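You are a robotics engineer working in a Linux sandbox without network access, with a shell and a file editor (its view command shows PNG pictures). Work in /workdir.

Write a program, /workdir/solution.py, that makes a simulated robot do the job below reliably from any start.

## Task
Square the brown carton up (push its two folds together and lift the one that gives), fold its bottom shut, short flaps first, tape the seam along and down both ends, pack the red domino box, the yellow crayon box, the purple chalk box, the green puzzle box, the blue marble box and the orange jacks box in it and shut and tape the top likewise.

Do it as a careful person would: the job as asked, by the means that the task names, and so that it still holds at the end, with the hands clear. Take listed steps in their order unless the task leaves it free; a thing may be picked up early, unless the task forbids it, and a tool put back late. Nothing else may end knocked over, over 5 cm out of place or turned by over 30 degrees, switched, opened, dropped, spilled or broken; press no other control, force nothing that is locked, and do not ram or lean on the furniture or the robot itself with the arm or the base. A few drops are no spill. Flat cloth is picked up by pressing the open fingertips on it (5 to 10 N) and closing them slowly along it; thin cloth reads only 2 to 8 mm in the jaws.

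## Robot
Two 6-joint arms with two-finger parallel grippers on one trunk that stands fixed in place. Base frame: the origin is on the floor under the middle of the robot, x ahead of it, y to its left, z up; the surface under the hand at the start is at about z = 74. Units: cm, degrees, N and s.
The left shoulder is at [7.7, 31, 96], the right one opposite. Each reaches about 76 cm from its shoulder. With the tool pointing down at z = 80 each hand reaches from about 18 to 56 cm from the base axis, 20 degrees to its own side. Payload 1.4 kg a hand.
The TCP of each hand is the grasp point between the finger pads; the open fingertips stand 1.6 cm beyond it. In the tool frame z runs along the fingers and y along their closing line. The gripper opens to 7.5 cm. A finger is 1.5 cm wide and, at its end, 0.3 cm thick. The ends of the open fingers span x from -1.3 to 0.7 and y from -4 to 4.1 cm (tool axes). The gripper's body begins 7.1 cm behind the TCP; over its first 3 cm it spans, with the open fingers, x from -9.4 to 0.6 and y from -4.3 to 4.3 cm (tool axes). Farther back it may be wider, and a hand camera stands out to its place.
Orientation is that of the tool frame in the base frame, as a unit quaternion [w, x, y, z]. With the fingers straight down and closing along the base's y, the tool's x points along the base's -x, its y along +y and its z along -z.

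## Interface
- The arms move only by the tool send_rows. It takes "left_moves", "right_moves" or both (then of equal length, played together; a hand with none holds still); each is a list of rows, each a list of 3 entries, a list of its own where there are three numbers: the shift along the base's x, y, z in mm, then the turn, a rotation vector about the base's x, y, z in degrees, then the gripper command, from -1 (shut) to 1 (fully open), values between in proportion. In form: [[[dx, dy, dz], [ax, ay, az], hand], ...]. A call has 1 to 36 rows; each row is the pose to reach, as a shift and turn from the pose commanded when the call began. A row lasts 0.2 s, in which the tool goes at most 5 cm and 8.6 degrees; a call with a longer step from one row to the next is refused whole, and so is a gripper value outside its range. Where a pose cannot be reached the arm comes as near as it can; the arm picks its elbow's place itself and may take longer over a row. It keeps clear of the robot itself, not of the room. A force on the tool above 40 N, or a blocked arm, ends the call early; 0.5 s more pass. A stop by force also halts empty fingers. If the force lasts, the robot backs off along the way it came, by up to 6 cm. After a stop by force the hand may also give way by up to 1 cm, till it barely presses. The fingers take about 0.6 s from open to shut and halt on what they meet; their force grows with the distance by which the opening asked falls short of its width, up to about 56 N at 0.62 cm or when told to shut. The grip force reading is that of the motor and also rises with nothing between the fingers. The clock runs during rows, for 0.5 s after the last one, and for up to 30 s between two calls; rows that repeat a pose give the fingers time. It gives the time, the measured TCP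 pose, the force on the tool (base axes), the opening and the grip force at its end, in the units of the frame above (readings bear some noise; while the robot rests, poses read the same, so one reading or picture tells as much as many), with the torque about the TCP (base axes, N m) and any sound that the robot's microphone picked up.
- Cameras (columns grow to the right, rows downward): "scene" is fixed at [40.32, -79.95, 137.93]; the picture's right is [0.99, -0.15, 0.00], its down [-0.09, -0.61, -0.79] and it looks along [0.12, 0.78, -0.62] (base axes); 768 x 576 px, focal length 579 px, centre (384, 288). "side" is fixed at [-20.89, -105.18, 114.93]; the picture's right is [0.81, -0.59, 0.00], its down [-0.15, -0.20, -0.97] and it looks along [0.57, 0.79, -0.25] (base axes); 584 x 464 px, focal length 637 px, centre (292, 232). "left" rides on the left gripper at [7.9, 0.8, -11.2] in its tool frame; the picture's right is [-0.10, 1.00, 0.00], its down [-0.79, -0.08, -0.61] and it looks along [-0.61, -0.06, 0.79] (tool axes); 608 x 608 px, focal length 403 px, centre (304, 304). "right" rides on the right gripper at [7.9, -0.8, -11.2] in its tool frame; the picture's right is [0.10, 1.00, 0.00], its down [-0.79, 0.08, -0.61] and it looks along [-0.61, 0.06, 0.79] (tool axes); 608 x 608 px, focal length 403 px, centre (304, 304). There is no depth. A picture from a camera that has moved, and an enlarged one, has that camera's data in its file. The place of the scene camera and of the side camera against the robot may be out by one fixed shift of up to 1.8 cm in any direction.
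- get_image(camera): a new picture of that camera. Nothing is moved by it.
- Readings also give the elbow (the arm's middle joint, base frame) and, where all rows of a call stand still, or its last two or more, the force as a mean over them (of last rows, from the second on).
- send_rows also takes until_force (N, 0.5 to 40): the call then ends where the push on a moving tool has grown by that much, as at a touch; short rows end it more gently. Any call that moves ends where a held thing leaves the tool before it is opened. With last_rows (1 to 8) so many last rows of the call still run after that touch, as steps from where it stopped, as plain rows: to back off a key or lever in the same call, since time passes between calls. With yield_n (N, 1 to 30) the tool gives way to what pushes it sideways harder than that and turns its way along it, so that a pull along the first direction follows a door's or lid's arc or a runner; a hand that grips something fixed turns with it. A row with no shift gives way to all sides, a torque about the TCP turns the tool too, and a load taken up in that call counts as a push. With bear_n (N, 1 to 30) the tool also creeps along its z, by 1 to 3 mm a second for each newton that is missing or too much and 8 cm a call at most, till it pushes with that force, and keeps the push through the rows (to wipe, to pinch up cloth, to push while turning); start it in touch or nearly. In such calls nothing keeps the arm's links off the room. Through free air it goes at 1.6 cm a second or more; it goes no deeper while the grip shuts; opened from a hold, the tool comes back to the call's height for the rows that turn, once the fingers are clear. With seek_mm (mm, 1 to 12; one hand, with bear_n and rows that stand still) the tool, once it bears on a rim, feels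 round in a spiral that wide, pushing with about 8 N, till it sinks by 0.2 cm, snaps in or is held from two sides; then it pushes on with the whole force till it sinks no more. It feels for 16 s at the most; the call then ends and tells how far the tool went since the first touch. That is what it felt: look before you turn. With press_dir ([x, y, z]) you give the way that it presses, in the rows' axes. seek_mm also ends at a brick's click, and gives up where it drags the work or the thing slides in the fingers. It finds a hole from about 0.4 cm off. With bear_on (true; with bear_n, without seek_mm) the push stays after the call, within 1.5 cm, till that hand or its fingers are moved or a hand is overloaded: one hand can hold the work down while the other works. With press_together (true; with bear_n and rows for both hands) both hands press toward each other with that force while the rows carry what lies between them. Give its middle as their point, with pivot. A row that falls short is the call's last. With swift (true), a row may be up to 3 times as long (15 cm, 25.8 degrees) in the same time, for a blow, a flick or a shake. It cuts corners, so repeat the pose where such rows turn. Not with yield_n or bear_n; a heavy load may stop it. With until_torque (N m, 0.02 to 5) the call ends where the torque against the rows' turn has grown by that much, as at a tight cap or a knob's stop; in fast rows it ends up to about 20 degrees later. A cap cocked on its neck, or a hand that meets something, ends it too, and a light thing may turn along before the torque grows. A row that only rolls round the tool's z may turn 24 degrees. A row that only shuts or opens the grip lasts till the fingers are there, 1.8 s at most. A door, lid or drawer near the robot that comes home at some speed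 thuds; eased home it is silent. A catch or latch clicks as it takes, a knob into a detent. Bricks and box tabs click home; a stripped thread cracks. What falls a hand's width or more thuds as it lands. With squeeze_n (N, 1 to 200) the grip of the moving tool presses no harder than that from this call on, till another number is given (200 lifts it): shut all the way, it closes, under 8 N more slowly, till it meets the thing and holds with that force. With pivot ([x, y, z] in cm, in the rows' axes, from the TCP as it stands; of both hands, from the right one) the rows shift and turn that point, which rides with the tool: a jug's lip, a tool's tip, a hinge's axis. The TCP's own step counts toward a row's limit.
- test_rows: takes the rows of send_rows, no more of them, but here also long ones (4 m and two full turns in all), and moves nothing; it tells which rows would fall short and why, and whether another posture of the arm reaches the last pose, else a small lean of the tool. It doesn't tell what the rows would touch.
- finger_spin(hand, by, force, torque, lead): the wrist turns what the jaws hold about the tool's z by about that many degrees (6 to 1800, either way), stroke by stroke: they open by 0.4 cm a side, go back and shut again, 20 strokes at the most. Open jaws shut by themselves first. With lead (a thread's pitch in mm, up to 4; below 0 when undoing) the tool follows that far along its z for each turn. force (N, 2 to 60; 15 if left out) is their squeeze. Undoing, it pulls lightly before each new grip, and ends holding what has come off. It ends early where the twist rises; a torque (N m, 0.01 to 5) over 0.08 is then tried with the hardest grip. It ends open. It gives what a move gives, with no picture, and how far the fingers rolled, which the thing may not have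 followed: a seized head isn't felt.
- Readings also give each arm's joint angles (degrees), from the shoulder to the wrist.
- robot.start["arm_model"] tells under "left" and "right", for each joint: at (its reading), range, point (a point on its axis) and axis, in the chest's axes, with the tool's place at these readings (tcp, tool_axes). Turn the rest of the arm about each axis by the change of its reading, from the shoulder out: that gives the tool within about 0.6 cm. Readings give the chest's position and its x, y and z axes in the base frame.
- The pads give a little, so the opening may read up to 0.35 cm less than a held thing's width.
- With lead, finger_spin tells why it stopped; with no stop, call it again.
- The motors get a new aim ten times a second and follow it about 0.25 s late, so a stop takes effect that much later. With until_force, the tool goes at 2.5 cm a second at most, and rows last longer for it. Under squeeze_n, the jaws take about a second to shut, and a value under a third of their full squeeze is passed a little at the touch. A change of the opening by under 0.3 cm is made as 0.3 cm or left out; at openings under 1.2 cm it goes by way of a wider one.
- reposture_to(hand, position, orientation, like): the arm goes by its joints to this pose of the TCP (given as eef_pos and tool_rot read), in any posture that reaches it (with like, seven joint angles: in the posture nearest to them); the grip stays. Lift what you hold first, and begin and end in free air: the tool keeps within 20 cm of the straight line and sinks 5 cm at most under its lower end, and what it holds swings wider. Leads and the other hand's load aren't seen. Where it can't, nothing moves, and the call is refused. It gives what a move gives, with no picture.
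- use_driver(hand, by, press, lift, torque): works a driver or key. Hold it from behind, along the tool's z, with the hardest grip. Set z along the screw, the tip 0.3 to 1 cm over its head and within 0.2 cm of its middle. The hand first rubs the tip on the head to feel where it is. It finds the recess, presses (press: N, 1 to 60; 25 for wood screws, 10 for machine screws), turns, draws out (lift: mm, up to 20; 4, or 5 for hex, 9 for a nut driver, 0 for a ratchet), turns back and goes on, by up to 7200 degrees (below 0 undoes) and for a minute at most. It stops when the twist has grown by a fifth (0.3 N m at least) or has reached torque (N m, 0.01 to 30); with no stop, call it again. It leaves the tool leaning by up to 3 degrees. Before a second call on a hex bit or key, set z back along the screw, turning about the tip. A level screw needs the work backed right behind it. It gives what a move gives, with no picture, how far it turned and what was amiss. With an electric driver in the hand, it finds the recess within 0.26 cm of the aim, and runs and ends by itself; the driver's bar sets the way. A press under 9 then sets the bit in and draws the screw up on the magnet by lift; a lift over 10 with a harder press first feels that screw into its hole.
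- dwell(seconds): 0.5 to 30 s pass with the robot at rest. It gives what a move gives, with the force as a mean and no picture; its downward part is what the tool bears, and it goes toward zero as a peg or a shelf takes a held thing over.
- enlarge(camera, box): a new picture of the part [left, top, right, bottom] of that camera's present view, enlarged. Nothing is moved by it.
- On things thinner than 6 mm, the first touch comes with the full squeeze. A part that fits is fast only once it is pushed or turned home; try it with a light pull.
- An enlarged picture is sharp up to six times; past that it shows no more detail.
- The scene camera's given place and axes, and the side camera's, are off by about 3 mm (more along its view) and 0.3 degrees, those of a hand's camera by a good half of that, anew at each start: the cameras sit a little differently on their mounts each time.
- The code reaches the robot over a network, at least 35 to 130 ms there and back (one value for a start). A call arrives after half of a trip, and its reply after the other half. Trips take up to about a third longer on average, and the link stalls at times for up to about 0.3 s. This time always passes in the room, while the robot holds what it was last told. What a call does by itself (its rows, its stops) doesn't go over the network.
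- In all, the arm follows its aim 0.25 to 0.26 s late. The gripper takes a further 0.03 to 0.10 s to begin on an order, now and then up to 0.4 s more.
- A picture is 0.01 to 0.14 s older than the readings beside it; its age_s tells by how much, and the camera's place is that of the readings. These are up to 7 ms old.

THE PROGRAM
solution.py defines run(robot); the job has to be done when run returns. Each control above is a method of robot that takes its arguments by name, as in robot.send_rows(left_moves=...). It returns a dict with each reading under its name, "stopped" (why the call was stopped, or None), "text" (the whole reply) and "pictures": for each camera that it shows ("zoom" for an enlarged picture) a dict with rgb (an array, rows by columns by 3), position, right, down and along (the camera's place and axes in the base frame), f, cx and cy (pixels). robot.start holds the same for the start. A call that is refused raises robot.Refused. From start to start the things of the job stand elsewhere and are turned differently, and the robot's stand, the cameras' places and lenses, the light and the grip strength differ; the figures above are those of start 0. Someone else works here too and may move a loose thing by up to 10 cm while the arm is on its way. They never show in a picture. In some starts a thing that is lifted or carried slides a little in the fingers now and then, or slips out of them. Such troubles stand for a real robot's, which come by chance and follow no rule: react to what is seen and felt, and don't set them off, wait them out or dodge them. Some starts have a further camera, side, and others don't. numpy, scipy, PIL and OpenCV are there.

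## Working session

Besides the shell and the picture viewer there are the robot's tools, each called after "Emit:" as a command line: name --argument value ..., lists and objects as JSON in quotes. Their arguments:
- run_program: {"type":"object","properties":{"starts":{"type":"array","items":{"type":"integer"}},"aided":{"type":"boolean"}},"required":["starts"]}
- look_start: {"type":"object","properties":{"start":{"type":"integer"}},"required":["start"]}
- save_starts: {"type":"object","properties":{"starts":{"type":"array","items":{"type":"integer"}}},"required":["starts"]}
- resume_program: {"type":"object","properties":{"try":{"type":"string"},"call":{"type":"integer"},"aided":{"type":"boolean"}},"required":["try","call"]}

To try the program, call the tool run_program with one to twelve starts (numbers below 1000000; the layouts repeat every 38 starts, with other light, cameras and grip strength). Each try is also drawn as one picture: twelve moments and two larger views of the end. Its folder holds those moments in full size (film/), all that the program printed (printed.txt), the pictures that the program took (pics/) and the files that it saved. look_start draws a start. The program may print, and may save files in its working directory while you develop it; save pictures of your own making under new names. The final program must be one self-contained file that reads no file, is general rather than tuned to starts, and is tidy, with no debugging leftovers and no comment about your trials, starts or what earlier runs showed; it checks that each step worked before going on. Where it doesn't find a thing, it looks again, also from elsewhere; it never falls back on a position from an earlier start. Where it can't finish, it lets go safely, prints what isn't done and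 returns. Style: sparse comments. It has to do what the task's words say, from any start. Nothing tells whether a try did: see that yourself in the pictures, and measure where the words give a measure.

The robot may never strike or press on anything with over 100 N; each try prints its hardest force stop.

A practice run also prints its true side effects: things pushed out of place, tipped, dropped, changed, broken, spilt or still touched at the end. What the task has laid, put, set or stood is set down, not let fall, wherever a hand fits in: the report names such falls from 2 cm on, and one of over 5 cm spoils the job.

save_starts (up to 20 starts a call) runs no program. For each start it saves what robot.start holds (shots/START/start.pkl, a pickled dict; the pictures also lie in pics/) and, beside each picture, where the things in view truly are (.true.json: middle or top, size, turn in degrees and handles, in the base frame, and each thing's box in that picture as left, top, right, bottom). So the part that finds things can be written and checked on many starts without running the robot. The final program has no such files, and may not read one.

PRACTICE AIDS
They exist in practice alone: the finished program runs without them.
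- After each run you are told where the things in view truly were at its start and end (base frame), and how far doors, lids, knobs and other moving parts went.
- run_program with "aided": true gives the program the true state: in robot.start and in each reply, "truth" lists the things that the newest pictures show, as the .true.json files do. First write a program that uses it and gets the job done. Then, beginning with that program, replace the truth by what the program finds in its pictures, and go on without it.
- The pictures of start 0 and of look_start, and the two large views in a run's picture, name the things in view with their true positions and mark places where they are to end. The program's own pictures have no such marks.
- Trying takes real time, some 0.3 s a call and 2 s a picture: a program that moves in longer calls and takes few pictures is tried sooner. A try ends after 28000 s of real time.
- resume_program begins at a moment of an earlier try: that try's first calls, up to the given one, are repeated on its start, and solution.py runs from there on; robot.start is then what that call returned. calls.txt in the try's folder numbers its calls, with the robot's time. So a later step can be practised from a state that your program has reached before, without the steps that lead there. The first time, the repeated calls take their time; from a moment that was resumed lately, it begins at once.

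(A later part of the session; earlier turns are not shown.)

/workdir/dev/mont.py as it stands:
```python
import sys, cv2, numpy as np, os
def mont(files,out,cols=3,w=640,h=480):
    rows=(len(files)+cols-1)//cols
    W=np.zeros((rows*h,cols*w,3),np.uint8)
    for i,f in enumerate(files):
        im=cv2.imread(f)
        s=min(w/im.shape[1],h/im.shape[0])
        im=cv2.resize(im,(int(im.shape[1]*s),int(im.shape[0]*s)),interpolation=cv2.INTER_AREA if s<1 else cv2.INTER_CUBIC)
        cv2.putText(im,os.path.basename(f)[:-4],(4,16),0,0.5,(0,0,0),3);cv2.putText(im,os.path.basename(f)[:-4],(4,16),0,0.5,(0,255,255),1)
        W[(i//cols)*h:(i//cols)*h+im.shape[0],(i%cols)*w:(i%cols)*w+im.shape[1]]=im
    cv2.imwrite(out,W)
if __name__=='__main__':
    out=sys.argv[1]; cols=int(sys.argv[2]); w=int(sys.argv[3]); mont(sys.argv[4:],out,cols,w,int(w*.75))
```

```bash
cd /workdir; sed -n 286,325p src2/i_job.py; echo ------; awk '$1>=157' runs/106_start28/trace.txt | cut -c1-190 | head -90; ls runs/106_start28/*.png | tail -50
```

```text
            bot.move(**both(on_flap, angle), push={h: force * inward(h, angle) for h in HANDS}, step=1)
            lags = [-bot.miss(h) @ inward(h, angle) for h in HANDS]
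            if np.mean(lags) > 1.6 or max(lags) > 2.8:
                break
            force = np.clip(force + 1.5 * np.mean(lags) + 0.3, 1, 8)
        back = [a for a in (90, 60) if a < angle] or [angle]
        bot.move(**{h: [on_flap(h, a) for a in back] for h in HANDS}, push=each(0 * Z), step=1.5)
        bot.move(**(both(on_flap, 30, 2, 9) if angle > 70 else both(on_flap, 0, 3, 7)))
        return angle > 100

    def fold_far_flap(self, ajar):
        """Both hands pinch it at its root and turn it in; the right hand ends pressing it down."""
        bot, B = self.bot, self.hinges()
        u, v = B[:3, 0], B[:3, 1]

        def pinch(hand, angle, radius, x=5.8, lean=32, beyond=0.0, back=0.0, off=0.0, tilt=None):
            s = bot.arm[hand].side
            R = rot(u, angle if tilt is None else tilt) @ aim(leaning(s * u, lean), -s * u)
            p = apply(B, (-s * x, WIDE + beyond, 0)) + rot(u, angle) @ (radius * Z + off * v)
            return reaching(p - back * R[:, 2], R)

        def end_grip(angle, back=0.0):
            return pinch("left", angle, 5.5, x=8.2, lean=74, back=back)

        def pin(angle, off):
            return pinch("right", angle, 5.0, x=1.5, lean=45, off=off, tilt=5)

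        def turn_in(first):
            """One hand pinches first; the other keeps its short flap down until the far one covers it."""
            second, down = OTHER[first], each(1.5)
            bot.move(**both(pinch, 15, 10.5, beyond=2.2))
            bot.settle(*HANDS)
            bot.move(**both(pinch, 15, 5, beyond=1), step=1.2)
            for opening in (6, 5, 3.5, 1.5):
                bot.move(**both(pinch, 15, 0.6), opening={first: opening, second: max(opening, 3.5)},
                         push={h: -down[h] * Z for h in HANDS}, step=1, rows=4)
                down = {h: np.clip(down[h] + 3 * bot.miss(h)[2], 0, 9) for h in HANDS}
            for hand, angles in ((first, (22, 29, 36)), (second, (43, 51))):
                bot.jaws(**{hand: 0}, squeeze=25, rows=5)
                expect(0.1 < bot.width(hand) < 1.7, "the fingers have missed the far flap")
------
157 set_on_end:2056>jaws:848 l [ 28.9  44.3 100.3] e[-0.2  0.3 -0.2] r1 w4.53
158 approach:1493>travel:907 l [34.7 -7.4 88.9] e[ 0.  -0.  -0.3] r1 w4.53
162 set_on_end:2058>settle:822 l [34.8 -7.5 89.2] e[ 0.  -0.1  0. ] r0 w4.53
163 stand:2075>set_on_end:2059 l [40.8 -8.4 89.5] e[-0.  -0.1  0. ] r0 w4.53
164 set_on_end:2061>jaws:848 l [40.9 -8.5 89.7] e[ 0.  -0.2  0.2] r0 w0.28
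165 stand:2075>set_on_end:2064 l [54.3 -6.8 94.6] e[0.6 0.  0.9] r2 w0.28
166 set_on_end:2065>jaws:848 l [54.  -6.9 94.8] e[ 0.3 -0.1  1. ] r2 w3.47
167 stand:2075>set_on_end:2066 l [53.6 -5.9 98.9] e[-0.1 -0.1 -1. ] r1 w3.47
168 stand_back:934>travel:907 l [ 21.4  20.3 100.5] e[ 0.1  0.1 -0. ] r0 w3.47
170 glance:1105>travel:907 l [ 31.8   3.3 101.3] e[ 0.   0.  -0.3] r1 w3.47
173 glance:1105>travel:907 r [ 31.5 -18.  105.7] e[-0.   0.   0.3] r0 w0.0
177 clamp:1581>jaws:848 l [ 31.9   3.2 101.5] e[ 0.2 -0.2 -0.1] r1 w0.0 r [ 31.4 -18.  105.7] e[-0.1  0.   0.3] r0 w0.0
178 approach:1493>travel:907 l [48.2  5.8 90.3] e[ 0.1  0.4 -0.2] r1 w0.0
179 approach:1493>travel:907 r [ 40.  -21.9  90.7] e[ 0.4 -0.2  0.2] r0 w0.0
185 slide:1618>clamp:1583 l [47.9  4.6 85.6] e[0.1 0.1 0.1] r0 w0.0 r [ 39.8 -20.9  85.4] e[-0.  -0.1 -0.1] r0 w0.0
186 slide:1618>clamp:1585 l [46.9  2.6 85.7] e[-0.5 -0.5  0.2] r2 w0.0 p[-1. -5. -0.] r [ 40.2 -19.1  85.3] e[-0.1  0.2 -0.2] r1 w0.0 p[ 1.  5. -0.]
187 slide:1618>clamp:1592 l [45.3  0.4 86.6] e[-1.3 -1.2  0.3] r4 w0.0 p[-1. -5. -0.] r [ 43.6 -19.4  87. ] e[0.4 1.1 0.7] r2 w0.0 p[ 1.  5. -0.]
188 slide:1618>clamp:1592 l [46.4  0.7 86.8] e[-1.2 -1.6  0.5] r4 w0.0 p[-0. -5. -0.] r [ 44.6 -21.1  87.1] e[0.1 1.5 0.8] r3 w0.0 p[ 0.  5. -0.]
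189 slide:1618>clamp:1592 l [46.   0.5 86.9] e[-1.2 -1.7  0.6] r5 w0.0 p[ 0. -5. -0.] r [ 46.1 -21.8  87.1] e[0.2 1.7 0.9] r3 w0.0 p[-0.  5. -0.]
190 slide:1618>clamp:1594 l [46.1  1.3 85.4] e[ 0.1  0.2 -0.1] r1 w0.0 r [ 46.  -22.1  85.6] e[-0.   0.5  0.2] r1 w0.0
191 slide:1618>clamp:1595 l [46.1  3.5 90.3] e[ 0.1 -0.  -0.2] r0 w0.0 r [ 46.1 -25.1  90.2] e[ 0.1 -0.1 -0.3] r0 w0.0
192 stand_back:934>travel:907 l [ 21.4  20.3 100.7] e[0.1 0.1 0.2] r0 w0.0
193 stand_back:934>travel:907 r [ 35.  -30.6 100.5] e[-0.2 -0.1 -0.1] r1 w0.0
195 glance:1105>travel:907 l [ 31.8   3.4 101.3] e[ 0.   0.  -0.3] r0 w0.0
198 glance:1105>travel:907 r [ 31.6 -18.  105.6] e[0.1 0.  0.2] r1 w0.0
202 push_short_flaps:2134>jaws:848 l [ 31.9   3.3 101.4] e[ 0.1 -0.1 -0.2] r0 w5.05 r [ 31.6 -17.9 105.7] e[0.1 0.  0.3] r1 w4.96
203 approach:1493>travel:907 l [44.1  4.2 96.1] e[ 0.1  0.1 -0. ] r0 w5.05
204 approach:1493>travel:907 r [ 42.2 -25.9  95.9] e[ 0.1 -0.1 -0.2] r0 w4.96
210 push_short_flaps:2136>settle:822 r [ 42.2 -25.8  96. ] e[ 0.   0.  -0.2] r0 w4.96
211 fold_short_flaps:2116>push_short_flaps:2137 l [43.8  0.5 96.3] e[-0.1 -0.1  0.1] r0 w5.05 r [ 42.3 -22.5  95.8] e[-0.1 -0.2 -0.3] r1 w4.96
212 fold_short_flaps:2116>push_short_flaps:2140 l [43.6 -1.2 96.5] e[-0.2 -0.6  0.4] r2 w5.05 p[-0. -2. -0.] r [ 42.3 -20.9  96.1] e[-0.1  0.3  0. ] r2 w4.96 p[ 0.  2. -0.]
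213 fold_short_flaps:2116>push_short_flaps:2140 l [43.4 -2.7 95.8] e[-0.2 -0.5  0.1] r1 w5.05 p[-0. -2. -1.] r [ 42.5 -19.3  95.7] e[-0.   0.3  0.1] r1 w4.96 p[ 0.  2. -1.]
214 fold_short_flaps:2116>push_short_flaps:2140 l [43.2 -3.8 94.8] e[-0.4 -0.2 -0.1] r1 w5.05 p[-0. -1. -1.] r [ 43.  -17.7  95.4] e[0.4 0.4 0.6] r3 w4.96 p[ 0.  1. -1.]
215 fold_short_flaps:2116>push_short_flaps:2140 l [43.2 -4.9 94.1] e[-0.3 -0.2  0.4] r1 w5.05 p[-0. -1. -2.] r [ 43.4 -16.8  94.7] e[0.8 0.3 1. ] r3 w4.96 p[ 0.  1. -2.]
217 fold_short_flaps:2116>push_short_flaps:2140 l [43.  -4.9 91.5] e[-0.5  0.5 -0.7] r2 w5.05 p[-0. -1. -3.] r [ 44.  -15.7  94.2] e[1.3 0.7 2. ] r6 w4.96 p[ 0.  1. -3.]
219 fold_short_flaps:2116>push_short_flaps:2140 l [43.1 -4.9 89.9] e[-0.4  0.8 -0.7] r2 w5.05 p[ 0.  0. -4.] r [ 44.3 -15.   93.8] e[1.6 1.1 3.2] r7 w4.96 p[-0. -0. -4.]
220 fold_short_flaps:2116>push_short_flaps:2146 l [43.6 -4.3 93. ] e[ 0.1  0.4 -0.6] r1 w5.05 r [ 43.4 -17.1  94.2] e[ 0.7 -0.1  0.5] r2 w4.96
221 fold_short_flaps:2116>push_short_flaps:2147 l [43.8 -2.6 98.7] e[ 0.1  0.  -0.4] r1 w5.05 r [ 42.4 -19.2  99.1] e[-0.2 -0.2 -0. ] r1 w4.96
222 stand_back:934>travel:907 l [ 21.2  39.3 100.6] e[-0.1 -0.2  0.1] r0 w5.05
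223 stand_back:934>travel:907 r [ 35.3 -30.6 100.6] e[ 0.1 -0.1 -0. ] r0 w4.96
225 glance:1105>travel:907 l [ 31.3   1.5 105.2] e[-0.6  0.5 -0.3] r2 w5.05
228 glance:1105>travel:907 r [ 31.5 -22.4 105.4] e[-0.2  0.   0. ] r0 w4.96
232 spread_long_flaps:2100>jaws:848 l [ 31.5   1.3 105.3] e[-0.4  0.4 -0.1] r1 w0.0 r [ 31.5 -22.4 105.4] e[-0.2  0.1 -0. ] r0 w0.0
233 make_way:945>travel:907 r [ 31.7 -44.8 100.6] e[ 0.2 -0.2  0. ] r0 w0.0
234 approach:1493>travel:907 l [ 30.8 -22.1 101.4] e[-0.3 -0.3  0.4] r1 w0.0
236 approach:1493>travel:907 r [ 41.  -21.  100.8] e[ 0.2  0.1 -0.2] r0 w0.0
243 spread_long_flaps:2102>settle:822 l [ 31.1 -22.3 101.3] e[ 0.1 -0.5  0.3] r1 w0.0 r [ 40.8 -21.1 100.9] e[-0.  -0.  -0.1] r0 w0.0
245 spread_long_flaps:2102>settle:822 l [ 31.1 -22.2 101.2] e[ 0.1 -0.4  0.2] r1 w0.0
247 fold_short_flaps:2115>spread_long_flaps:2103 l [ 31.1 -21.8  95.4] e[ 0.1  0.  -0.6] r1 w0.0 r [ 40.7 -21.2  96.5] e[-0.1 -0.1  0.5] r1 w0.0
249 fold_short_flaps:2115>spread_long_flaps:2106 l [ 28.1 -22.7  95.3] e[-1.  -0.2 -1.1] r2 w0.0 p[-2. -1. -0.] r [ 43.3 -20.4  97.1] e[ 0.6 -0.1  0.7] r3 w0.0 p[2. 1. 0.]
251 fold_short_flaps:2115>spread_long_flaps:2106 l [ 27.7 -22.8  95.2] e[-0.9 -0.1 -1.1] r2 w0.0 p[-2. -1. -0.] r [ 44.2 -20.1  97. ] e[ 1.  -0.   0.7] r4 w0.0 p[2. 1. 0.]
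253 fold_short_flaps:2115>spread_long_flaps:2106 l [ 27.6 -23.   95.3] e[-0.5 -0.  -1. ] r2 w0.0 p[-1. -0. -0.] r [ 44.4 -19.9  97. ] e[0.7 0.  0.7] r3 w0.0 p[1. 0. 0.]
255 fold_short_flaps:2115>spread_long_flaps:2106 l [ 27.1 -23.3  95.3] e[-0.5 -0.1 -0.9] r1 w0.0 p[-1. -0. -0.] r [ 44.7 -19.8  96.8] e[ 0.5 -0.1  0.7] r2 w0.0 p[1. 0. 0.]
257 fold_short_flaps:2115>spread_long_flaps:2108 l [ 30.2 -22.   95.2] e[ 0.1  0.2 -1.1] r1 w0.0 r [ 42.  -20.5  96.3] e[ 0.3  0.2 -0. ] r1 w0.0
259 fold_short_flaps:2115>spread_long_flaps:2109 l [ 30.3 -22.2 101.4] e[0.2 0.  0.1] r1 w0.0 r [ 42.  -20.8 101.7] e[ 0.3 -0.1  0.4] r2 w0.0
260 stand_back:934>travel:907 l [ 21.5  39.5 100.6] e[0.2 0.  0.1] r1 w0.0
261 stand_back:934>travel:907 r [ 31.5 -44.8 100.6] e[ 0.1 -0.1  0. ] r0 w0.0
263 glance:1105>travel:907 l [ 25.3  -4.4 101.5] e[-0.2  0.1 -0.2] r1 w0.0
266 glance:1105>travel:907 r [ 16.8 -27.6 101.6] e[-0.1 -0.2 -0. ] r1 w0.0
270 push_short_flaps:2134>jaws:848 l [ 25.5  -4.5 101.6] e[-0.1 -0.1 -0. ] r1 w4.99 r [ 16.8 -27.6 101.5] e[-0.1 -0.2 -0.1] r1 w4.99
271 approach:1493>travel:907 l [30.7 -7.2 95.9] e[-0.1 -0.1 -0.2] r0 w4.99
272 let_go:1387>jaws:848 l [30.8 -7.2 95.9] e[-0.1 -0.1 -0.2] r0 w4.99
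273 recover:2413>let_go:1390 l [30.5 -7.3 95.8] e[-0.2 -0.1 -0.1] r0 w4.99
274 let_go:1387>jaws:848 r [ 16.7 -27.6 101.5] e[-0.2 -0.2 -0.1] r1 w4.99
275 recover:2413>let_go:1390 r [ 16.7 -27.6 101.5] e[-0.  0. -0.] r0 w4.99
276 stand_back:934>travel:907 l [ 21.2  39.3 100.5] e[-0.2 -0.2  0. ] r0 w4.99
278 glance:1105>travel:907 l [ 25.9  -4.2 101.7] e[ 0.1 -0.   0. ] r1 w4.99
281 glance:1105>travel:907 r [ 17.2 -27.3 101.7] e[-0.1 -0.1  0.1] r0 w4.99
285 let_go:1387>jaws:848 l [ 25.9  -4.3 101.8] e[ 0.2 -0.2  0.2] r1 w4.99
286 recover:2413>let_go:1390 l [ 26.1  -4.4 101.8] e[ 0.1 -0.  -0. ] r1 w4.99
287 let_go:1387>jaws:848 r [ 17.3 -27.2 101.8] e[-0.1 -0.1  0.2] r0 w4.99
288 recover:2413>let_go:1390 r [ 17.2 -27.1 101.8] e[-0.1  0.1  0. ] r1 w4.99
289 stand_back:934>travel:907 l [ 21.5  39.5 100.3] e[ 0.1  0.  -0.2] r0 w4.99
291 glance:1105>travel:907 l [ 25.7  -4.6 101.7] e[-0.1 -0.4  0.1] r2 w4.99
294 glance:1105>travel:907 r [ 17.2 -27.1 101.5] e[-0.1  0.1 -0.1] r1 w4.99
298 let_go:1387>jaws:848 l [ 25.8  -4.7 101.9] e[ 0.  -0.5  0.2] r2 w4.99
299 recover:2413>let_go:1390 l [ 25.8  -5.  102. ] e[ 0.  -0.2  0.1] r0 w4.99
300 let_go:1387>jaws:848 r [ 17.2 -27.1 101.4] e[-0.1  0.1 -0.2] r1 w4.99
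301 recover:2413>let_go:1390 r [ 17.1 -27.1 101.3] e[-0.1  0.  -0.1] r0 w4.99
302 stand_back:934>travel:907 l [ 21.2  39.5 100.6] e[-0.1  0.1  0.1] r2 w4.99
304 glance:1105>travel:907 l [ 25.7  -4.2 101.6] e[-0.1  0.  -0.1] r0 w4.99
307 glance:1105>travel:907 r [ 17.4 -27.2 101.5] e[ 0.  -0.  -0.1] r0 w4.99
311 let_go:1387>jaws:848 l [ 25.7  -4.3 101.7] e[-0.1 -0.1  0. ] r1 w4.99
312 recover:2413>let_go:1390 l [ 25.8  -4.2 101.7] e[0.1 0.1 0. ] r0 w4.99
313 let_go:1387>jaws:848 r [ 17.4 -27.2 101.6] e[0.1 0.  0. ] r0 w4.99
314 recover:2413>let_go:1390 r [ 17.5 -27.1 101.6] e[ 0.   0.1 -0. ] r0 w4.99
315 stand_back:934>travel:907 l [ 21.4  39.4 100.5] e[ 0.1 -0.1  0. ] r1 w4.99
317 glance:1105>travel:907 l [ 25.5  -4.3 101.6] e[-0.3 -0.1 -0. ] r1 w4.99
320 glance:1105>travel:907 r [ 17.5 -27.2 101.9] e[ 0.1 -0.   0.2] r1 w4.99
runs/106_start28/s032_approach_right.png
runs/106_start28/s033_see_carton_scene.png
runs/106_start28/s034_approach_scene.png
runs/106_start28/s035_approach_left.png
runs/106_start28/s036_approach_right.png
runs/106_start28/s037_see_sleeve_scene.png
runs/106_start28/s038_approach_scene.png
runs/106_start28/s039_approach_left.png
runs/106_start28/s040_see_carton_scene.png
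runs/106_start28/s041_see_carton_left.png
runs/106_start28/s042_see_carton_right.png
runs/106_start28/s043_see_carton_scene.png
runs/106_start28/s044_approach_scene.png
runs/106_start28/s045_approach_left.png
runs/106_start28/s046_approach_right.png
runs/106_start28/s047_see_carton_scene.png
runs/106_start28/s048_see_carton_left.png
runs/106_start28/s049_see_carton_right.png
runs/106_start28/s050_see_carton_scene.png
runs/106_start28/s051_approach_scene.png
runs/106_start28/s052_approach_left.png
runs/106_start28/s053_approach_right.png
runs/106_start28/s054_see_carton_scene.png
runs/106_start28/s055_see_carton_left.png
runs/106_start28/s056_see_carton_right.png
runs/106_start28/s057_see_carton_scene.png
runs/106_start28/s058_approach_scene.png
runs/106_start28/s059_approach_left.png
runs/106_start28/s060_approach_right.png
runs/106_start28/s061_see_carton_scene.png
runs/106_start28/s062_see_carton_left.png
runs/106_start28/s063_see_carton_right.png
runs/106_start28/s064_see_carton_scene.png
runs/106_start28/s065_see_carton_scene.png
runs/106_start28/s066_see_carton_left.png
runs/106_start28/s067_see_carton_right.png
runs/106_start28/s068_see_carton_scene.png
runs/106_start28/s069_see_carton_scene.png
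runs/106_start28/s070_see_carton_left.png
runs/106_start28/s071_see_carton_right.png
runs/106_start28/s072_see_carton_scene.png
runs/106_start28/s073_see_carton_scene.png
runs/106_start28/s074_see_carton_left.png
runs/106_start28/s075_see_carton_right.png
runs/106_start28/s076_see_carton_scene.png
runs/106_start28/s077_see_carton_scene.png
runs/106_start28/s078_see_carton_left.png
runs/106_start28/s079_see_carton_right.png
runs/106_start28/s080_see_carton_scene.png
runs/106_start28/s081_abort_snap.png
```

```bash
cd /workdir; cat src2/f_look.py src2/c_things.py
```

```text
# ---------------------------------------------------------------- finding things

# the colour that gives a thing away, its height and the size of its patch
MARKS = {"carton": ("card", 0.5, 20), "gun": ("tape", 4, 8), **{c: (c, 0.7 * s[2], 4) for c, s in TOYS.items()}}
BENCH = np.array([(x, y, TABLE + 2) for x in (32, 44, 56) for y in range(-50, 40, 12)], float)


class Lookout:
    """Knows where the things are."""

    def __init__(self, robot):
        self.bot = Bot(robot)
        self.things, self.held, self.table_views, self.zones = self.bot.obstacles, {}, [], []
        self.table = self.gun_home = None

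    def where(self, name):
        return self.things[name][1]

    def corners(self, name):
        shape, T = self.things[name]
        return apply(T, shape.corners)

    def glance(self, hand, target, away=34.0, side=None, steep=65):
        """A view of the target from the hand's camera, or None if the arm cannot get one."""
        bot, arm, choices = self.bot, self.bot.arm[hand], []
        home = unit((arm.base - target) * (1, 1, 0) if side is None else side)
        for rise, bearing, far in product((75, 60, 45, 33), (0, 17, -17, 35, -35), (1, 1.3)):
            side = rot(Z, bearing) @ home
            T = watching(target, target + far * away * (side * cosd(rise) + Z * sind(rise)), side)
            q, margin = arm.ik(T)
            if margin > 5 and bot.room(hand, q) > 4:
                choices.append((abs(rise - steep) + abs(bearing) / 3 + 50 * far, T))
        if not choices:
            return None
        bot.travel(hand, min(choices, key=lambda c: c[0])[1])
        return bot.view(hand)

    def patches(self, view, name):
        """Where the view shows the thing's colour, other than on what is known."""
        others = [(s, T) for n, (s, T) in self.things.items() if n in ("gun", "sign") and n != name]
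        return [p for p in spots(view, *MARKS[name], 4) if all(s.clearance(apply(inv(T), p + 2 * Z)) >= 1 for s, T in others)
                and (name == "carton" or self.table is None or self.table.inset([p]) > (-4 if name in TOYS else -12))]

    def scan(self, view, name, shapes):
        """The best sighting of the thing among the patches of its colour, or None."""
        reach, found = 2 + MARKS[name][2] / 3, []
        view.cover(TRUNK, 0.5)
        for p, shape, yaw in product(self.patches(view, name), shapes, range(0, 180 if name in TOYS else 360, 90)):
            seen = locate([view], shape, placed(*p[:2], yaw), reach + 2 * (shape in FALLEN_GUNS), 45)
            if self.table is None and name == "carton":
                # the camera's height is not yet known well
                seen = Sighting([view], shape, seen.T, move=floated, doubt=(3, 3, 30, 0.3))
                seen.T[2, 3] = TABLE
            if seen.sure and (name != "gun" or seen.shown > 0.65):
                found.append(seen)
        return max(found, key=lambda s: s.merit, default=None)

    def sweep(self, hands, near):
        """Views of the table: the scene camera's, then the hands', nearest first."""
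        self.bot.stand_back(BENCH if near is None else near + 6 * np.vstack([np.eye(3), -np.eye(3)[:2]]))
        yield self.bot.view("scene", vec(46, 8, TABLE) if near is None else near, 32)
        yield self.bot.view("scene")
        targets = [(h, vec(x, y * self.bot.arm[h].side, TABLE)) for h in hands for y in (15, 55, 35, -5, 72) for x in (42, 62)]
        if near is not None:
            targets = [(hands[0], near)] + sorted(targets, key=lambda t: np.linalg.norm(t[1] - near))
        for hand, target in targets:
            self.bot.stand_back(target[None], [OTHER[hand]])
            view = self.bot.idle([hand]) and self.glance(hand, target)
            if view:
                yield view

    def search(self, name, shapes, hands=HANDS):
        near, tried = self.where(name)[:3, 3] if name in self.things else None, []
        self.bot.jaws(**{h: 0 for h in self.bot.idle() if h not in self.held}, rows=2)
        for view in self.sweep(hands, near):
            seen = self.scan(view, name, shapes)
            for p in self.patches(view, name)[:2] if view.camera in HANDS else []:
                if not seen and all(np.linalg.norm(p - q) > 6 for q in tried):
                    tried.append(p)
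                    closer = self.glance(view.camera, p + 4 * Z, 40)
                    seen = closer and self.scan(closer, name, shapes)
            if seen:
                self.things[name] = seen.shape, seen.T
                return
        raise Failure(f"the {name} is not to be found")

    def see_carton(self, shapes=None, guess=None, reach=1.5, turn=5.0, free=(), views=()):
        """Finds the carton near the guess, in the likeliest of these shapes. The free hands may go and look."""
        bot = self.bot
        shapes, guess = shapes or [self.things["carton"][0]], self.where("carton") if guess is None else guess
        middle = guess[:3, 3] + shapes[0].middle * Z
        bot.stand_back(apply(guess, shapes[0].corners[::3]), free)
        views = [bot.view("scene", middle, 21 + reach), *views]

        def best(reach, turn):
            return max((locate(views, shape, guess, reach, turn) for shape in shapes), key=lambda s: s.merit)

        seen = best(reach, turn)
        if not seen.sure or seen.share < 0.8 or seen.doubt > 0.15:
            idle = [h for h in bot.idle() if all(v.camera != h for v in views)]
            views += filter(None, (self.glance(h, middle, 40) if h in free else bot.view(h) for h in idle))
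            seen = best(reach, turn)
        if not seen.fair or seen.merit < 0.8:
            views[0] = bot.view("scene", middle, 36)
            near, far = best(reach, turn), best(14, 60)
            if far.fair and (not seen.fair or far.merit > near.merit + 0.1):
                seen = far
        expect(seen.fair, "the carton is not to be seen as it should be")
        self.things["carton"] = seen.shape, seen.T
        return views

    def calibrate(self):
        """Takes the flat carton as a target, to learn where the hands and the cameras truly are."""
        bot = self.bot

        def fit(view):
            view.cover(TRUNK, 0.5)
            spread = resect(view, FLAT, T, 2 if view.camera == "scene" else 6)
            view.shrink()
            return view, spread

        for _ in range(3):
            self.search("carton", [FLAT])
            bot.stand_back(self.corners("carton")[::3])
            T = self.where("carton")
            fits = [fit(bot.view("scene", T[:3, 3], 26))]
            sign = locate([bot.view("scene")], SIGN, pose(T[:3, 3] + 24 * X), 26, 45)
            if sign.sure:
                self.things["sign"] = SIGN, sign.T
            for hand in HANDS:
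                for U in viewpoints(bot, hand, T[:3, 3], 8):
                    bot.make_way(hand, U)
                    bot.travel(hand, U)
                    fits.append(fit(bot.view(hand)))
                bot.stand_back(self.corners("carton")[::3], [hand])
            fits.append(fit(bot.view("scene", T[:3, 3], 26)))
            views, fits = [v for v, _ in fits], [(v, cov) for v, cov in fits if cov is not None]
            expect(len(fits) > 3, "the cameras do not show the carton where it was found")
            T, misfit = adjust(bot, fits, T)
            good = [v.camera for (v, _), m in zip(fits, misfit) if m < 6]
            if good.count("scene") == 2 and min(good.count(h) for h in HANDS) >= 5:
                break
        else:
            raise Failure("the cameras and the arms do not agree")
        for h, arm in bot.arm.items():
            arm.goal, arm.turning = bot.read(h), bot.joints(h)
        for view in views:
            view.T = bot.lens(view)
        self.things["carton"], self.table_views = (FLAT, T), views[::2]

    def survey(self):
        bot = self.bot
        bot.stand_back(BENCH)
        whole, close = bot.view("scene"), bot.view("scene", vec(48, 14, TABLE), 30)
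        if "sign" in self.things:
            self.things["sign"] = SIGN, locate([whole], SIGN, self.where("sign"), 4, 4).T
        right = [v for v in (self.glance("right", vec(x, y, TABLE), 40) for x, y in ((58, -58), (38, -62))) if v]
        left = [v for v in (self.glance("left", vec(x, 20, TABLE), 40) for x in (54, 38)) if v]
        self.table = bot.table = Tabletop(self.table_views + [whole] + right + left)
        for name, views in [("gun", right + [whole])] + [(colour, [close, *left, whole]) for colour in TOYS]:
            shape = GUN if name == "gun" else toy(name, TOYS[name])
            seen = max(filter(None, (self.scan(v, name, [shape]) for v in views)), key=lambda s: s.evidence, default=None)
            if seen:
                self.things[name] = shape, seen.T
            else:
                self.search(name, [shape], HANDS[::-1] if name == "gun" else HANDS)
        self.gun_home = self.where("gun")


# ---------------------------------------------------------------- the things

LONG, WIDE, BOARD, FLAP, HINGE = 11.0, 7.5, 0.35, 7.62, 4.57


def panels(wall, bottom, top, frame):
    """The carton's boards. In the frame, at its middle, x runs along the long walls and y to its top."""
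    lean, parts = WIDE * vec(cosd(wall), 0, sind(wall)), []
    folds = [-LONG * X - lean, LONG * X - lean, LONG * X + lean, -LONG * X + lean]
    for i in range(4):
        a, b = folds[i], folds[(i + 1) % 4]
        half, hinge = np.linalg.norm(b - a) / 2, HINGE - BOARD * (i % 2)
        T = frame @ pose((a + b) / 2, np.column_stack([unit(b - a), Y, np.cross(unit(b - a), Y)]))
        parts.append(block((-half, half), (-hinge, hinge), (-BOARD, 0), "card", T))
        for end, angle in ((-1, bottom[i]), (1, top[i])):
            if angle is not None:
                F = T @ pose((0, end * hinge, -BOARD / 2), rot(X, end * angle))
                parts.append(block((0.25 - half, half - 0.25), (0, end * FLAP), (-BOARD / 2, BOARD / 2), "card", F))
    return parts


OPEN, SHUT = (0, 0, 0, 0), (90, 90, 90, 90)


@lru_cache(maxsize=None)
def carton(roll, wall=90, bottom=OPEN, top=OPEN):
    """The carton on the table, rolled about its length: 0 on a long wall, -90 bottom up, 90 upright."""
    frame = pose(R=rot(X, roll))
    low = min(part.corners[:, 2].min() for part in panels(wall, bottom, top, frame))
    shape = Shape(panels(wall, bottom, top, shifted(frame, -low * Z)), 1.0)
    shape.middle, shape.roll, shape.wall, shape.flaps, shape.limp = -low, roll, wall, (0, 0, 0), max(bottom) < 45
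    return shape


TOYS = {"red": (10, 4.8, 3.4), "yellow": (9.2, 5.2, 2.2), "purple": (8.5, 4.5, 2.6),
        "green": (7.5, 5.5, 3.6), "blue": (7, 5, 3.6), "orange": (6.2, 4.4, 3.0)}


@lru_cache(maxsize=None)
def toy(colour, size):
    shape = Shape([block((-size[0] / 2, size[0] / 2), (-size[1] / 2, size[1] / 2), (0, size[2]), colour)], 0.6)
    shape.size = size
    return shape


ROLLER, HANDLE = vec(10.9, -6.1, 3.2), vec(-8.6, -3.0, 2.3)


def gun_parts(T):
    return [disc((0, 0), 5.4, (0.8, 5.6), "tape", T), disc((0, 0), 3.65, (5.5, 5.65), "red", T),
            block((-18.8, -5.8), (-4.1, -1.9), (1.7, 4.1), "red", T), disc(ROLLER, 1.2, (0.8, 5.6), "black", T)]


@lru_cache(maxsize=None)
def tape_gun(roll=0, pitch=0):
    """The tape gun on the table, rolled about its handle; at 0 it lies on its plate."""
    frame = pose(R=rot(Y, -pitch) @ rot(X, roll))
    low = min(part.corners[:, 2].min() for part in gun_parts(frame) if len(part.corners) > 8) - 0.8 * (abs(roll) < 60) * cosd(roll)
    frame = shifted(frame, -apply(frame, 3.2 * Z) * (1, 1, 0) - low * Z)
    shape = Shape(gun_parts(frame), 0.7)
    shape.frame, shape.roll = frame, roll
    return shape


GUN, FALLEN_GUNS = tape_gun(), [tape_gun(-90, 22.4), tape_gun(-90, 31), tape_gun(90, 6), tape_gun(180)]
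SIGN = Shape([block((0, 0.4), (-21.1, 21.1), (0, 30.1), "white", pose(R=rot(Y, 30)))], 1.5)
```

```bash
cd /workdir; python3 dev/mont.py pics/a.png 3 560 runs/106_start28/s037* runs/106_start28/s039* runs/106_start28/s043* runs/106_start28/s042* runs/106_start28/s047* runs/106_start28/s049*; grep -h "stand:.*set_on_end\|slide.*clamp.*r-90.*wall" runs/10[126]_*/log.txt | grep -v "f=" | cut -c1-170
```

```text
  see stand:2066>set_on_end:2058 (43.0,-13.0,-90)->(42.9,-12.5,-87) r-90 w90 n379 sh0.94 sc0.67 v1 | [35.5, -12.8, 86.1] yaw -87.0 tilt 90 wall 88.9 
  see stand:2066>set_on_end:2058 (43.0,-13.0,-90)->(43.5,-12.3,-90) r-90 w90 n377 sh0.89 sc0.49 v1 | [36.3, -11.7, 86.1] yaw -90.0 tilt 90 wall 87.7 
  see stand:2066>set_on_end:2058 (43.0,-13.0,-90)->(43.0,-13.5,-91) r-90 w90 n344 sh0.88 sc0.58 v1 | [35.0, -13.7, 86.1] yaw -90.0 tilt 90 wall 89.4 
  see stand:2066>set_on_end:2058 (43.0,-13.0,-90)->(43.3,-12.7,-89) r-90 w90 n399 sh0.87 sc0.50 v1 | [34.5, -12.4, 86.1] yaw -88.0 tilt 90 wall 88.4 
  see stand:2066>set_on_end:2058 (43.0,-13.0,-90)->(43.0,-11.9,-87) r-90 w90 n391 sh0.91 sc0.57 v1 | [36.7, -12.4, 86.1] yaw -87.0 tilt 90 wall 88.8 
  see stand:2066>set_on_end:2058 (43.0,-13.0,-90)->(43.9,-13.0,-90) r-90 w90 n405 sh0.95 sc0.55 v1 | [36.9, -13.2, 86.1] yaw -90.0 tilt 90 wall 89.0 
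  see stand:2066>set_on_end:2058 (43.0,-13.0,-90)->(42.9,-12.3,-88) r-90 w90 n413 sh0.89 sc0.59 v1 | [34.7, -12.0, 86.1] yaw -88.0 tilt 90 wall 88.3 
  see stand:2066>set_on_end:2058 (43.0,-13.0,-90)->(43.3,-13.4,-90) r-90 w90 n372 sh0.88 sc0.63 v1 | [35.6, -13.9, 86.1] yaw -90.0 tilt 90 wall 88.9 
  see stand:2075>set_on_end:2067 (43.0,-13.0,-90)->(43.4,-12.3,-88) r-90 w90 n434 sh0.91 sc0.48 v1 | [36.1, -12.1, 86.1] yaw -88.0 tilt 90 wall 88.5 
  see stand:2075>set_on_end:2067 (43.0,-13.0,-90)->(43.5,-13.0,-90) r-90 w90 n400 sh0.87 sc0.49 v1 | [34.7, -12.5, 86.1] yaw -89.0 tilt 90 wall 88.2 
  see stand:2075>set_on_end:2067 (43.0,-13.0,-90)->(43.4,-13.1,-90) r-90 w90 n375 sh0.95 sc0.64 v1 | [36.2, -13.4, 86.1] yaw -90.0 tilt 90 wall 89.1 
  see stand:2075>set_on_end:2067 (43.0,-13.0,-90)->(42.6,-12.5,-86) r-90 w90 n438 sh0.83 sc0.59 v1 | [35.6, -12.4, 86.1] yaw -86.0 tilt 90 wall 88.2 
  see stand:2075>set_on_end:2067 (43.0,-13.0,-90)->(44.2,-12.9,-90) r-90 w90 n402 sh0.92 sc0.63 v1 | [36.9, -13.0, 86.1] yaw -90.0 tilt 90 wall 89.2 
  see stand:2075>set_on_end:2067 (49.0,-8.2,-90)->(48.9,-7.7,-89) r-90 w90 n921 sh0.56 sc0.35 v3 | [41.9, -7.9, 86.1] yaw -88.0 tilt 90 wall 87.0 
  see stand:2075>set_on_end:2067 (43.0,-13.0,-90)->(43.4,-12.4,-89) r-90 w90 n390 sh0.85 sc0.56 v1 | [35.7, -12.8, 86.1] yaw -89.0 tilt 90 wall 88.1 
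  see stand:2075>set_on_end:2067 (46.0,-10.6,-90)->(43.9,-8.0,-107) r-90 w90 n826 sh0.55 sc0.38 v3 | [36.2, -5.3, 86.1] yaw -106.0 tilt 90 wall 87.2 
  see slide:1618>clamp:1596 (46.0,-10.6,-90)->(43.1,-10.9,-94) r-90 w90 n816 sh0.40 sc0.03 v3 | [39.8, -9.4, 86.1] yaw -68.0 tilt 90 wall 64.6 Traceback (most recent call last):
  File "/workdir/dev/mont.py", line 13, in <module>
    out=sys.argv[1]; cols=int(sys.argv[2]); w=int(sys.argv[3]); mont(sys.argv[4:],out,cols,w,int(w*.75))
                                                                ~~~~^^^^^^^^^^^^^^^^^^^^^^^^^^^^^^^^^^^^
  File "/workdir/dev/mont.py", line 7, in mont
    s=min(w/im.shape[1],h/im.shape[0])
            ^^^^^^^^
AttributeError: 'NoneType' object has no attribute 'shape'
```

View /workdir/pics/a.png

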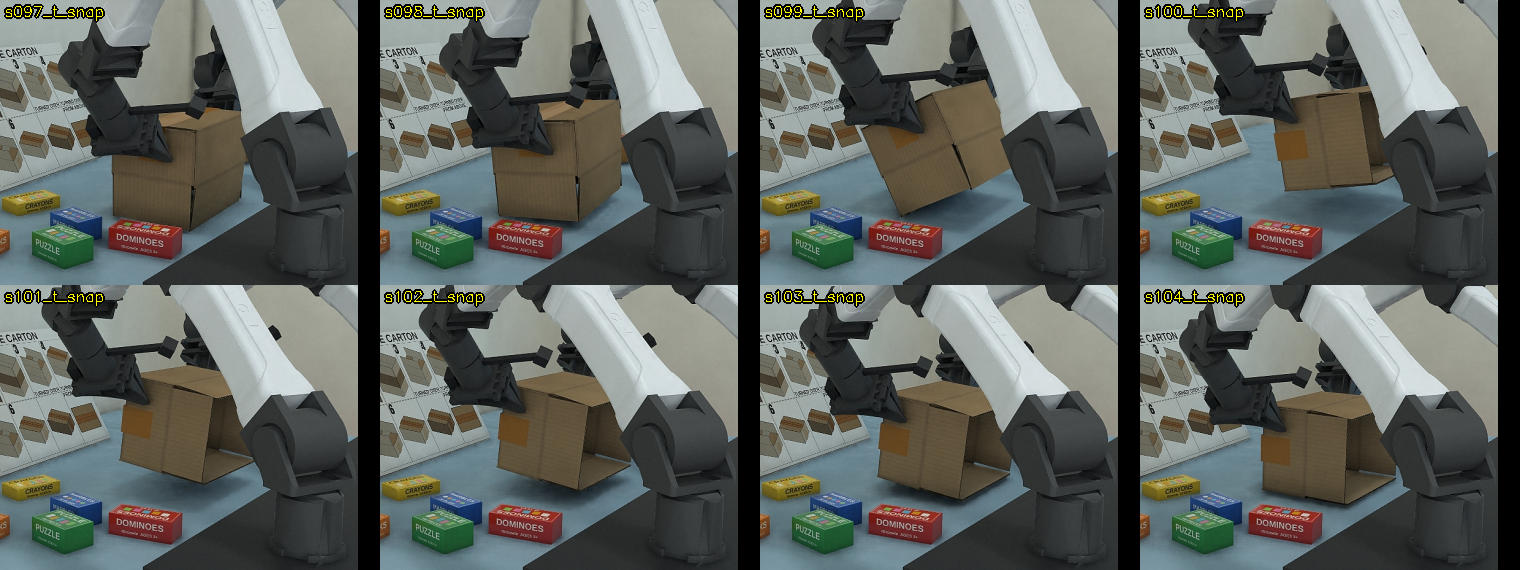

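```bash
cd /workdir; d=runs/106_start28; python3 dev/mont.py pics/a.png 3 520 $d/s037*.png $d/s039*.png $d/s043*.png $d/s042*.png $d/s047*.png $d/s049*.png
```

```text
(no output)
```

View /workdir/pics/a.png

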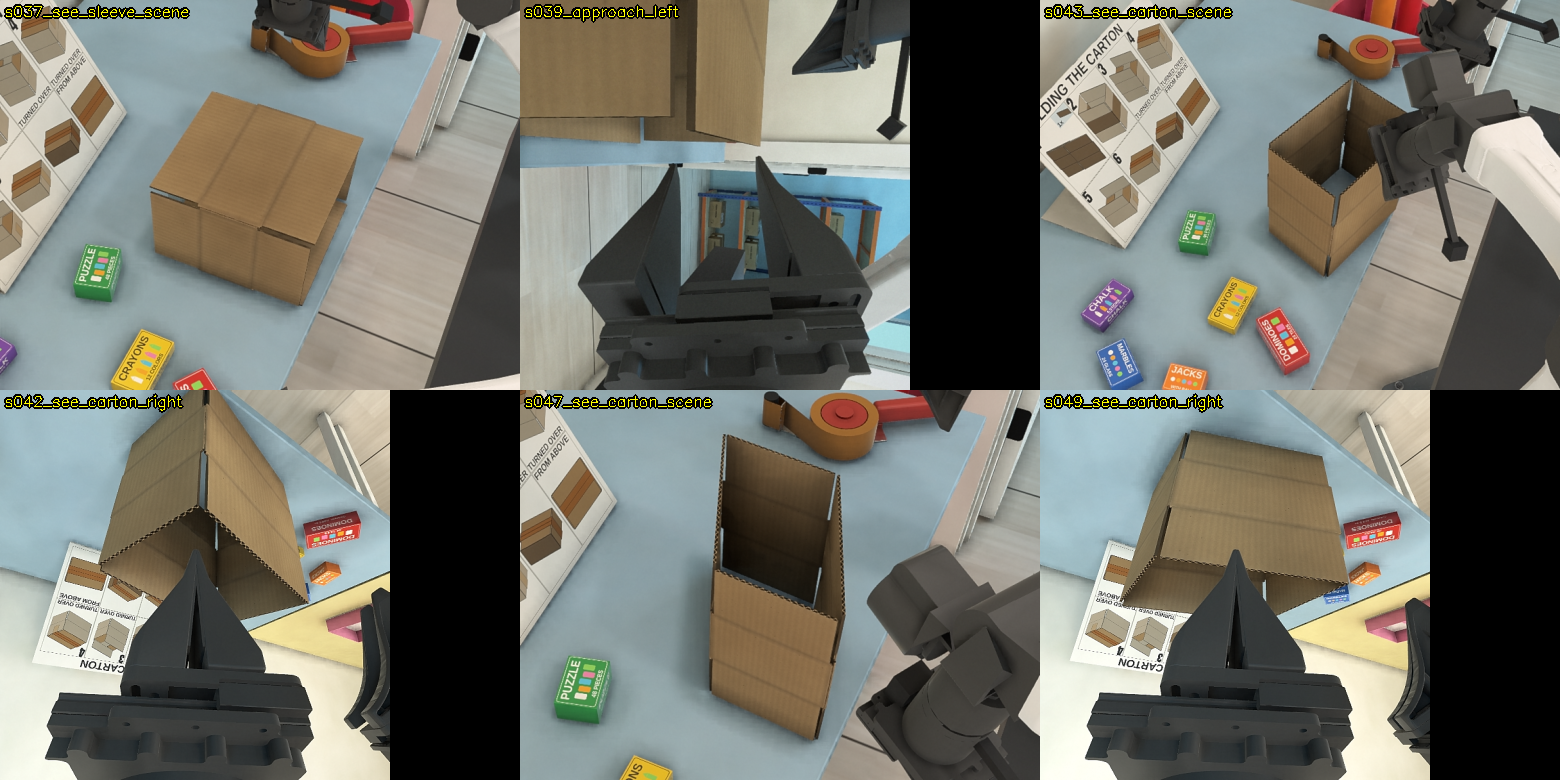

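```bash
cd /workdir; cat exp/f3.py; cat mk.sh; cat exp/x1.py; cat dev/V.py | head -60
```

```text
NAMES=['cal','survey','room','square','stand','half','turned','taped','upright',*TOYS,'half2','turned2','taped2','end']
def main(robot):
    j=begin(robot,FROM); FROM and upgrade(j); steps=dict(zip(NAMES,j.steps())); name=FROM and FROM.split('/')[1]
    if FROM: j.held={h:(*t,None,5.5)[:4] for h,t in j.held.items()}; sh=j.things['carton'][0]; j.things['carton']=(UPRIGHT if sh.roll==90 and name in ('upright','back',*TOYS) else sh),j.where('carton'); sh.__dict__.setdefault('flaps',(0,0,0))
    for name in NAMES[NAMES.index({'back':'orange'}.get(name,name))+1 if FROM else 0:NAMES.index(TO)+1]:
        j.persist(steps[name][1])
        if name in ('survey','room','end'): report(j)
        if name in TOYS: toys(j,name)
        if name=='room': log('  spot',j.spot)
        checkpoint(j,name)
    if TO=='end': j.leave(); log('DONE')
#!/bin/bash
# usage: mk.sh exp/file.py  -> solution.py = src2/*.py + dev2 + file
cd /workdir; cat src2/*.py exp/dev2.py "$@" > solution.py; python3 -m py_compile solution.py && echo built
def main(robot):
    j=upgrade(begin(robot,FROM)); b=j.bot
    old=Bot.move
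    def move(self,*a,**o):
        old(self,*a,**o)
        if sys._getframe(1).f_code.co_name=='tumble' and np.any(self.arm['left'].push): snap('t',r=24); brief('    ')
    Bot.move=move
    j.turn_over()
import glob, pickle, json, os, sys, time
for _f in sorted(glob.glob('/workdir/src2/*.py')): exec(open(_f).read())
np.set_printoptions(precision=2, suppress=True, linewidth=200)
def save(name,im): cv2.imwrite('/workdir/pics/'+name+'.png',np.ascontiguousarray(im[...,::-1]))
def truths(s):
    T={}
    for f in glob.glob(f'/workdir/shots/{s}/pics/*.true.json'):
        d=json.load(open(f)); d=d if isinstance(d,list) else d.get('things',d)
        for t in d: T.setdefault(t['name'],t)
    return T
def flat_true(T):
    ref={'left wall':(-3.5,0),'back wall':(15,0),'right wall':(18.5,0),'front bottom flap':(0,-8.4),'front top flap':(0,8.4),'back bottom flap':(15,-8.4),'back top flap':(15,8.4),'left bottom flap':(-3.5,-8),'left top flap':(-3.5,8),'right bottom flap':(18.5,-8),'right top flap':(18.5,8)}
    A=np.array([v for k,v in ref.items() if 'brown carton '+k in T]); B=np.array([T['brown carton '+k]['centre'][:2] for k in ref if 'brown carton '+k in T])
    a,b=A-A.mean(0),B-B.mean(0); yaw=atand((a[:,0]*b[:,1]-a[:,1]*b[:,0]).sum(),(a*b).sum()); R=rot(Z,yaw)
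    return pose((*(B.mean(0)-R[:2,:2]@A.mean(0)),74),R)@pose((7.5,0,0))
class Fake:
    def __init__(self,start): self.start=start
def startbot(s): return Bot(Fake(pickle.load(open(f'/workdir/shots/{s}/start.pkl','rb'))))
def load(f):
    d=pickle.load(open(f[:-4]+'.pkl','rb')); p=d['pic']; p['rgb']=cv2.imread(f)[...,::-1].copy(); d['T']={t['name']:t for t in d.get('truth') or []}
    return p,d
def loadview(b,f):
    p,d=load(f); b.last=d['last']; v=b.view(f[:-4].split('_')[-1],picture=p); v.truth=d['T']; return v
def draw(v,items,k=1.0,mask=True,crop=None):
    im=cv2.resize((v.rgb*255*(.55+.45*v.free[...,None] if mask else 1)).astype('u1'),None,fx=k,fy=k,interpolation=cv2.INTER_CUBIC); allp=[]
    for sh,T in items:
        p,al,ac,out,_=sh.seen_from(apply(inv(T),v.T[:3,3])); allp.append(v.project(apply(T,p))*k)
        for a,b,o in zip(v.project(apply(T,p-.15*al))*k-.5,v.project(apply(T,p+.15*al))*k-.5,out):
            if np.abs(a).max()<5000 and np.abs(b).max()<5000: cv2.line(im,tuple((a*8).round().astype(int).tolist()),tuple((b*8).round().astype(int).tolist()),(255,0,255) if o else (0,255,0),1,cv2.LINE_AA,3)
    if crop:
        P=np.vstack(allp); lo=np.maximum(P.min(0)-crop,0).astype(int); hi=np.maximum((P.max(0)+crop).astype(int),lo+5); im=im[lo[1]:hi[1],lo[0]:hi[0]]
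    return im
def tile(ims,cols,w=None):
    if w: ims=[cv2.resize(i,None,fx=w/max(i.shape[:2]),fy=w/max(i.shape[:2]),interpolation=cv2.INTER_AREA) for i in ims if i.size]
    H=max(i.shape[0] for i in ims); W=max(i.shape[1] for i in ims); ims=[np.pad(i,((0,H-i.shape[0]),(0,W-i.shape[1]),(0,0))) for i in ims]; ims+=[ims[0]*0]*(-len(ims)%cols)
    return np.vstack([np.hstack(ims[i:i+cols]) for i in range(0,len(ims),cols)])
def calibrated(s):
    b=startbot(s); a,b.scene_error,b.G=pickle.load(open(f'/tmp/cal{s}.pkl','rb'))
    for h in a: b.arm[h].offset,b.arm[h].shift,b.arm[h].mount=a[h]
    return b
def jsonview(b,f,h,w=7.5):
    p=json.load(open(f[:-4]+'.json')); p['rgb']=cv2.imread(f)[...,::-1].copy()
    if h in HANDS:
        st=b.robot.start; b.last=st; M=inv(b.reported(h))@camera_pose(st['pictures'][h]); T=camera_pose(p)@inv(M); x,y,z,ww=Rotation.from_matrix(T[:3,:3]).as_quat()
        b.last={**st,h+'_eef_pos':T[:3,3],h+'_tool_rot':[ww,x,y,z],h+'_gripper_width':w}
    return b.view(h,picture=p)
def fitted(s):
    b=startbot(s); v=b.view('scene',picture=b.last['pictures']['scene']); v.T=pickle.load(open('/tmp/scenefits.pkl','rb'))[s]; return b,v
class _U(pickle.Unpickler):
    def persistent_load(self, k): return None if k=='robot' else globals().get(k) or globals()['Lookout']
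def kept(f):
    d=_U(open(f[:-4]+'.pk','rb')).load(); rgb=cv2.imread(f)[...,::-1].copy(); v=View(dict(rgb=rgb,f=d['f'],cx=d['c'][0],cy=d['c'][1]),d['T'])
    v.free=np.unpackbits(d['free'])[:rgb[...,0].size].reshape(rgb.shape[:2]).astype('f4'); v.develop(np.ones(3) if d['gains'] is None else d['gains']); v.things,v.truth,v.camera=d['things'],d['truth'],d['camera']; return v
def ck(name): return _U(open('/workdir/runs/'+name+'.ck','rb')).load()[2]
```

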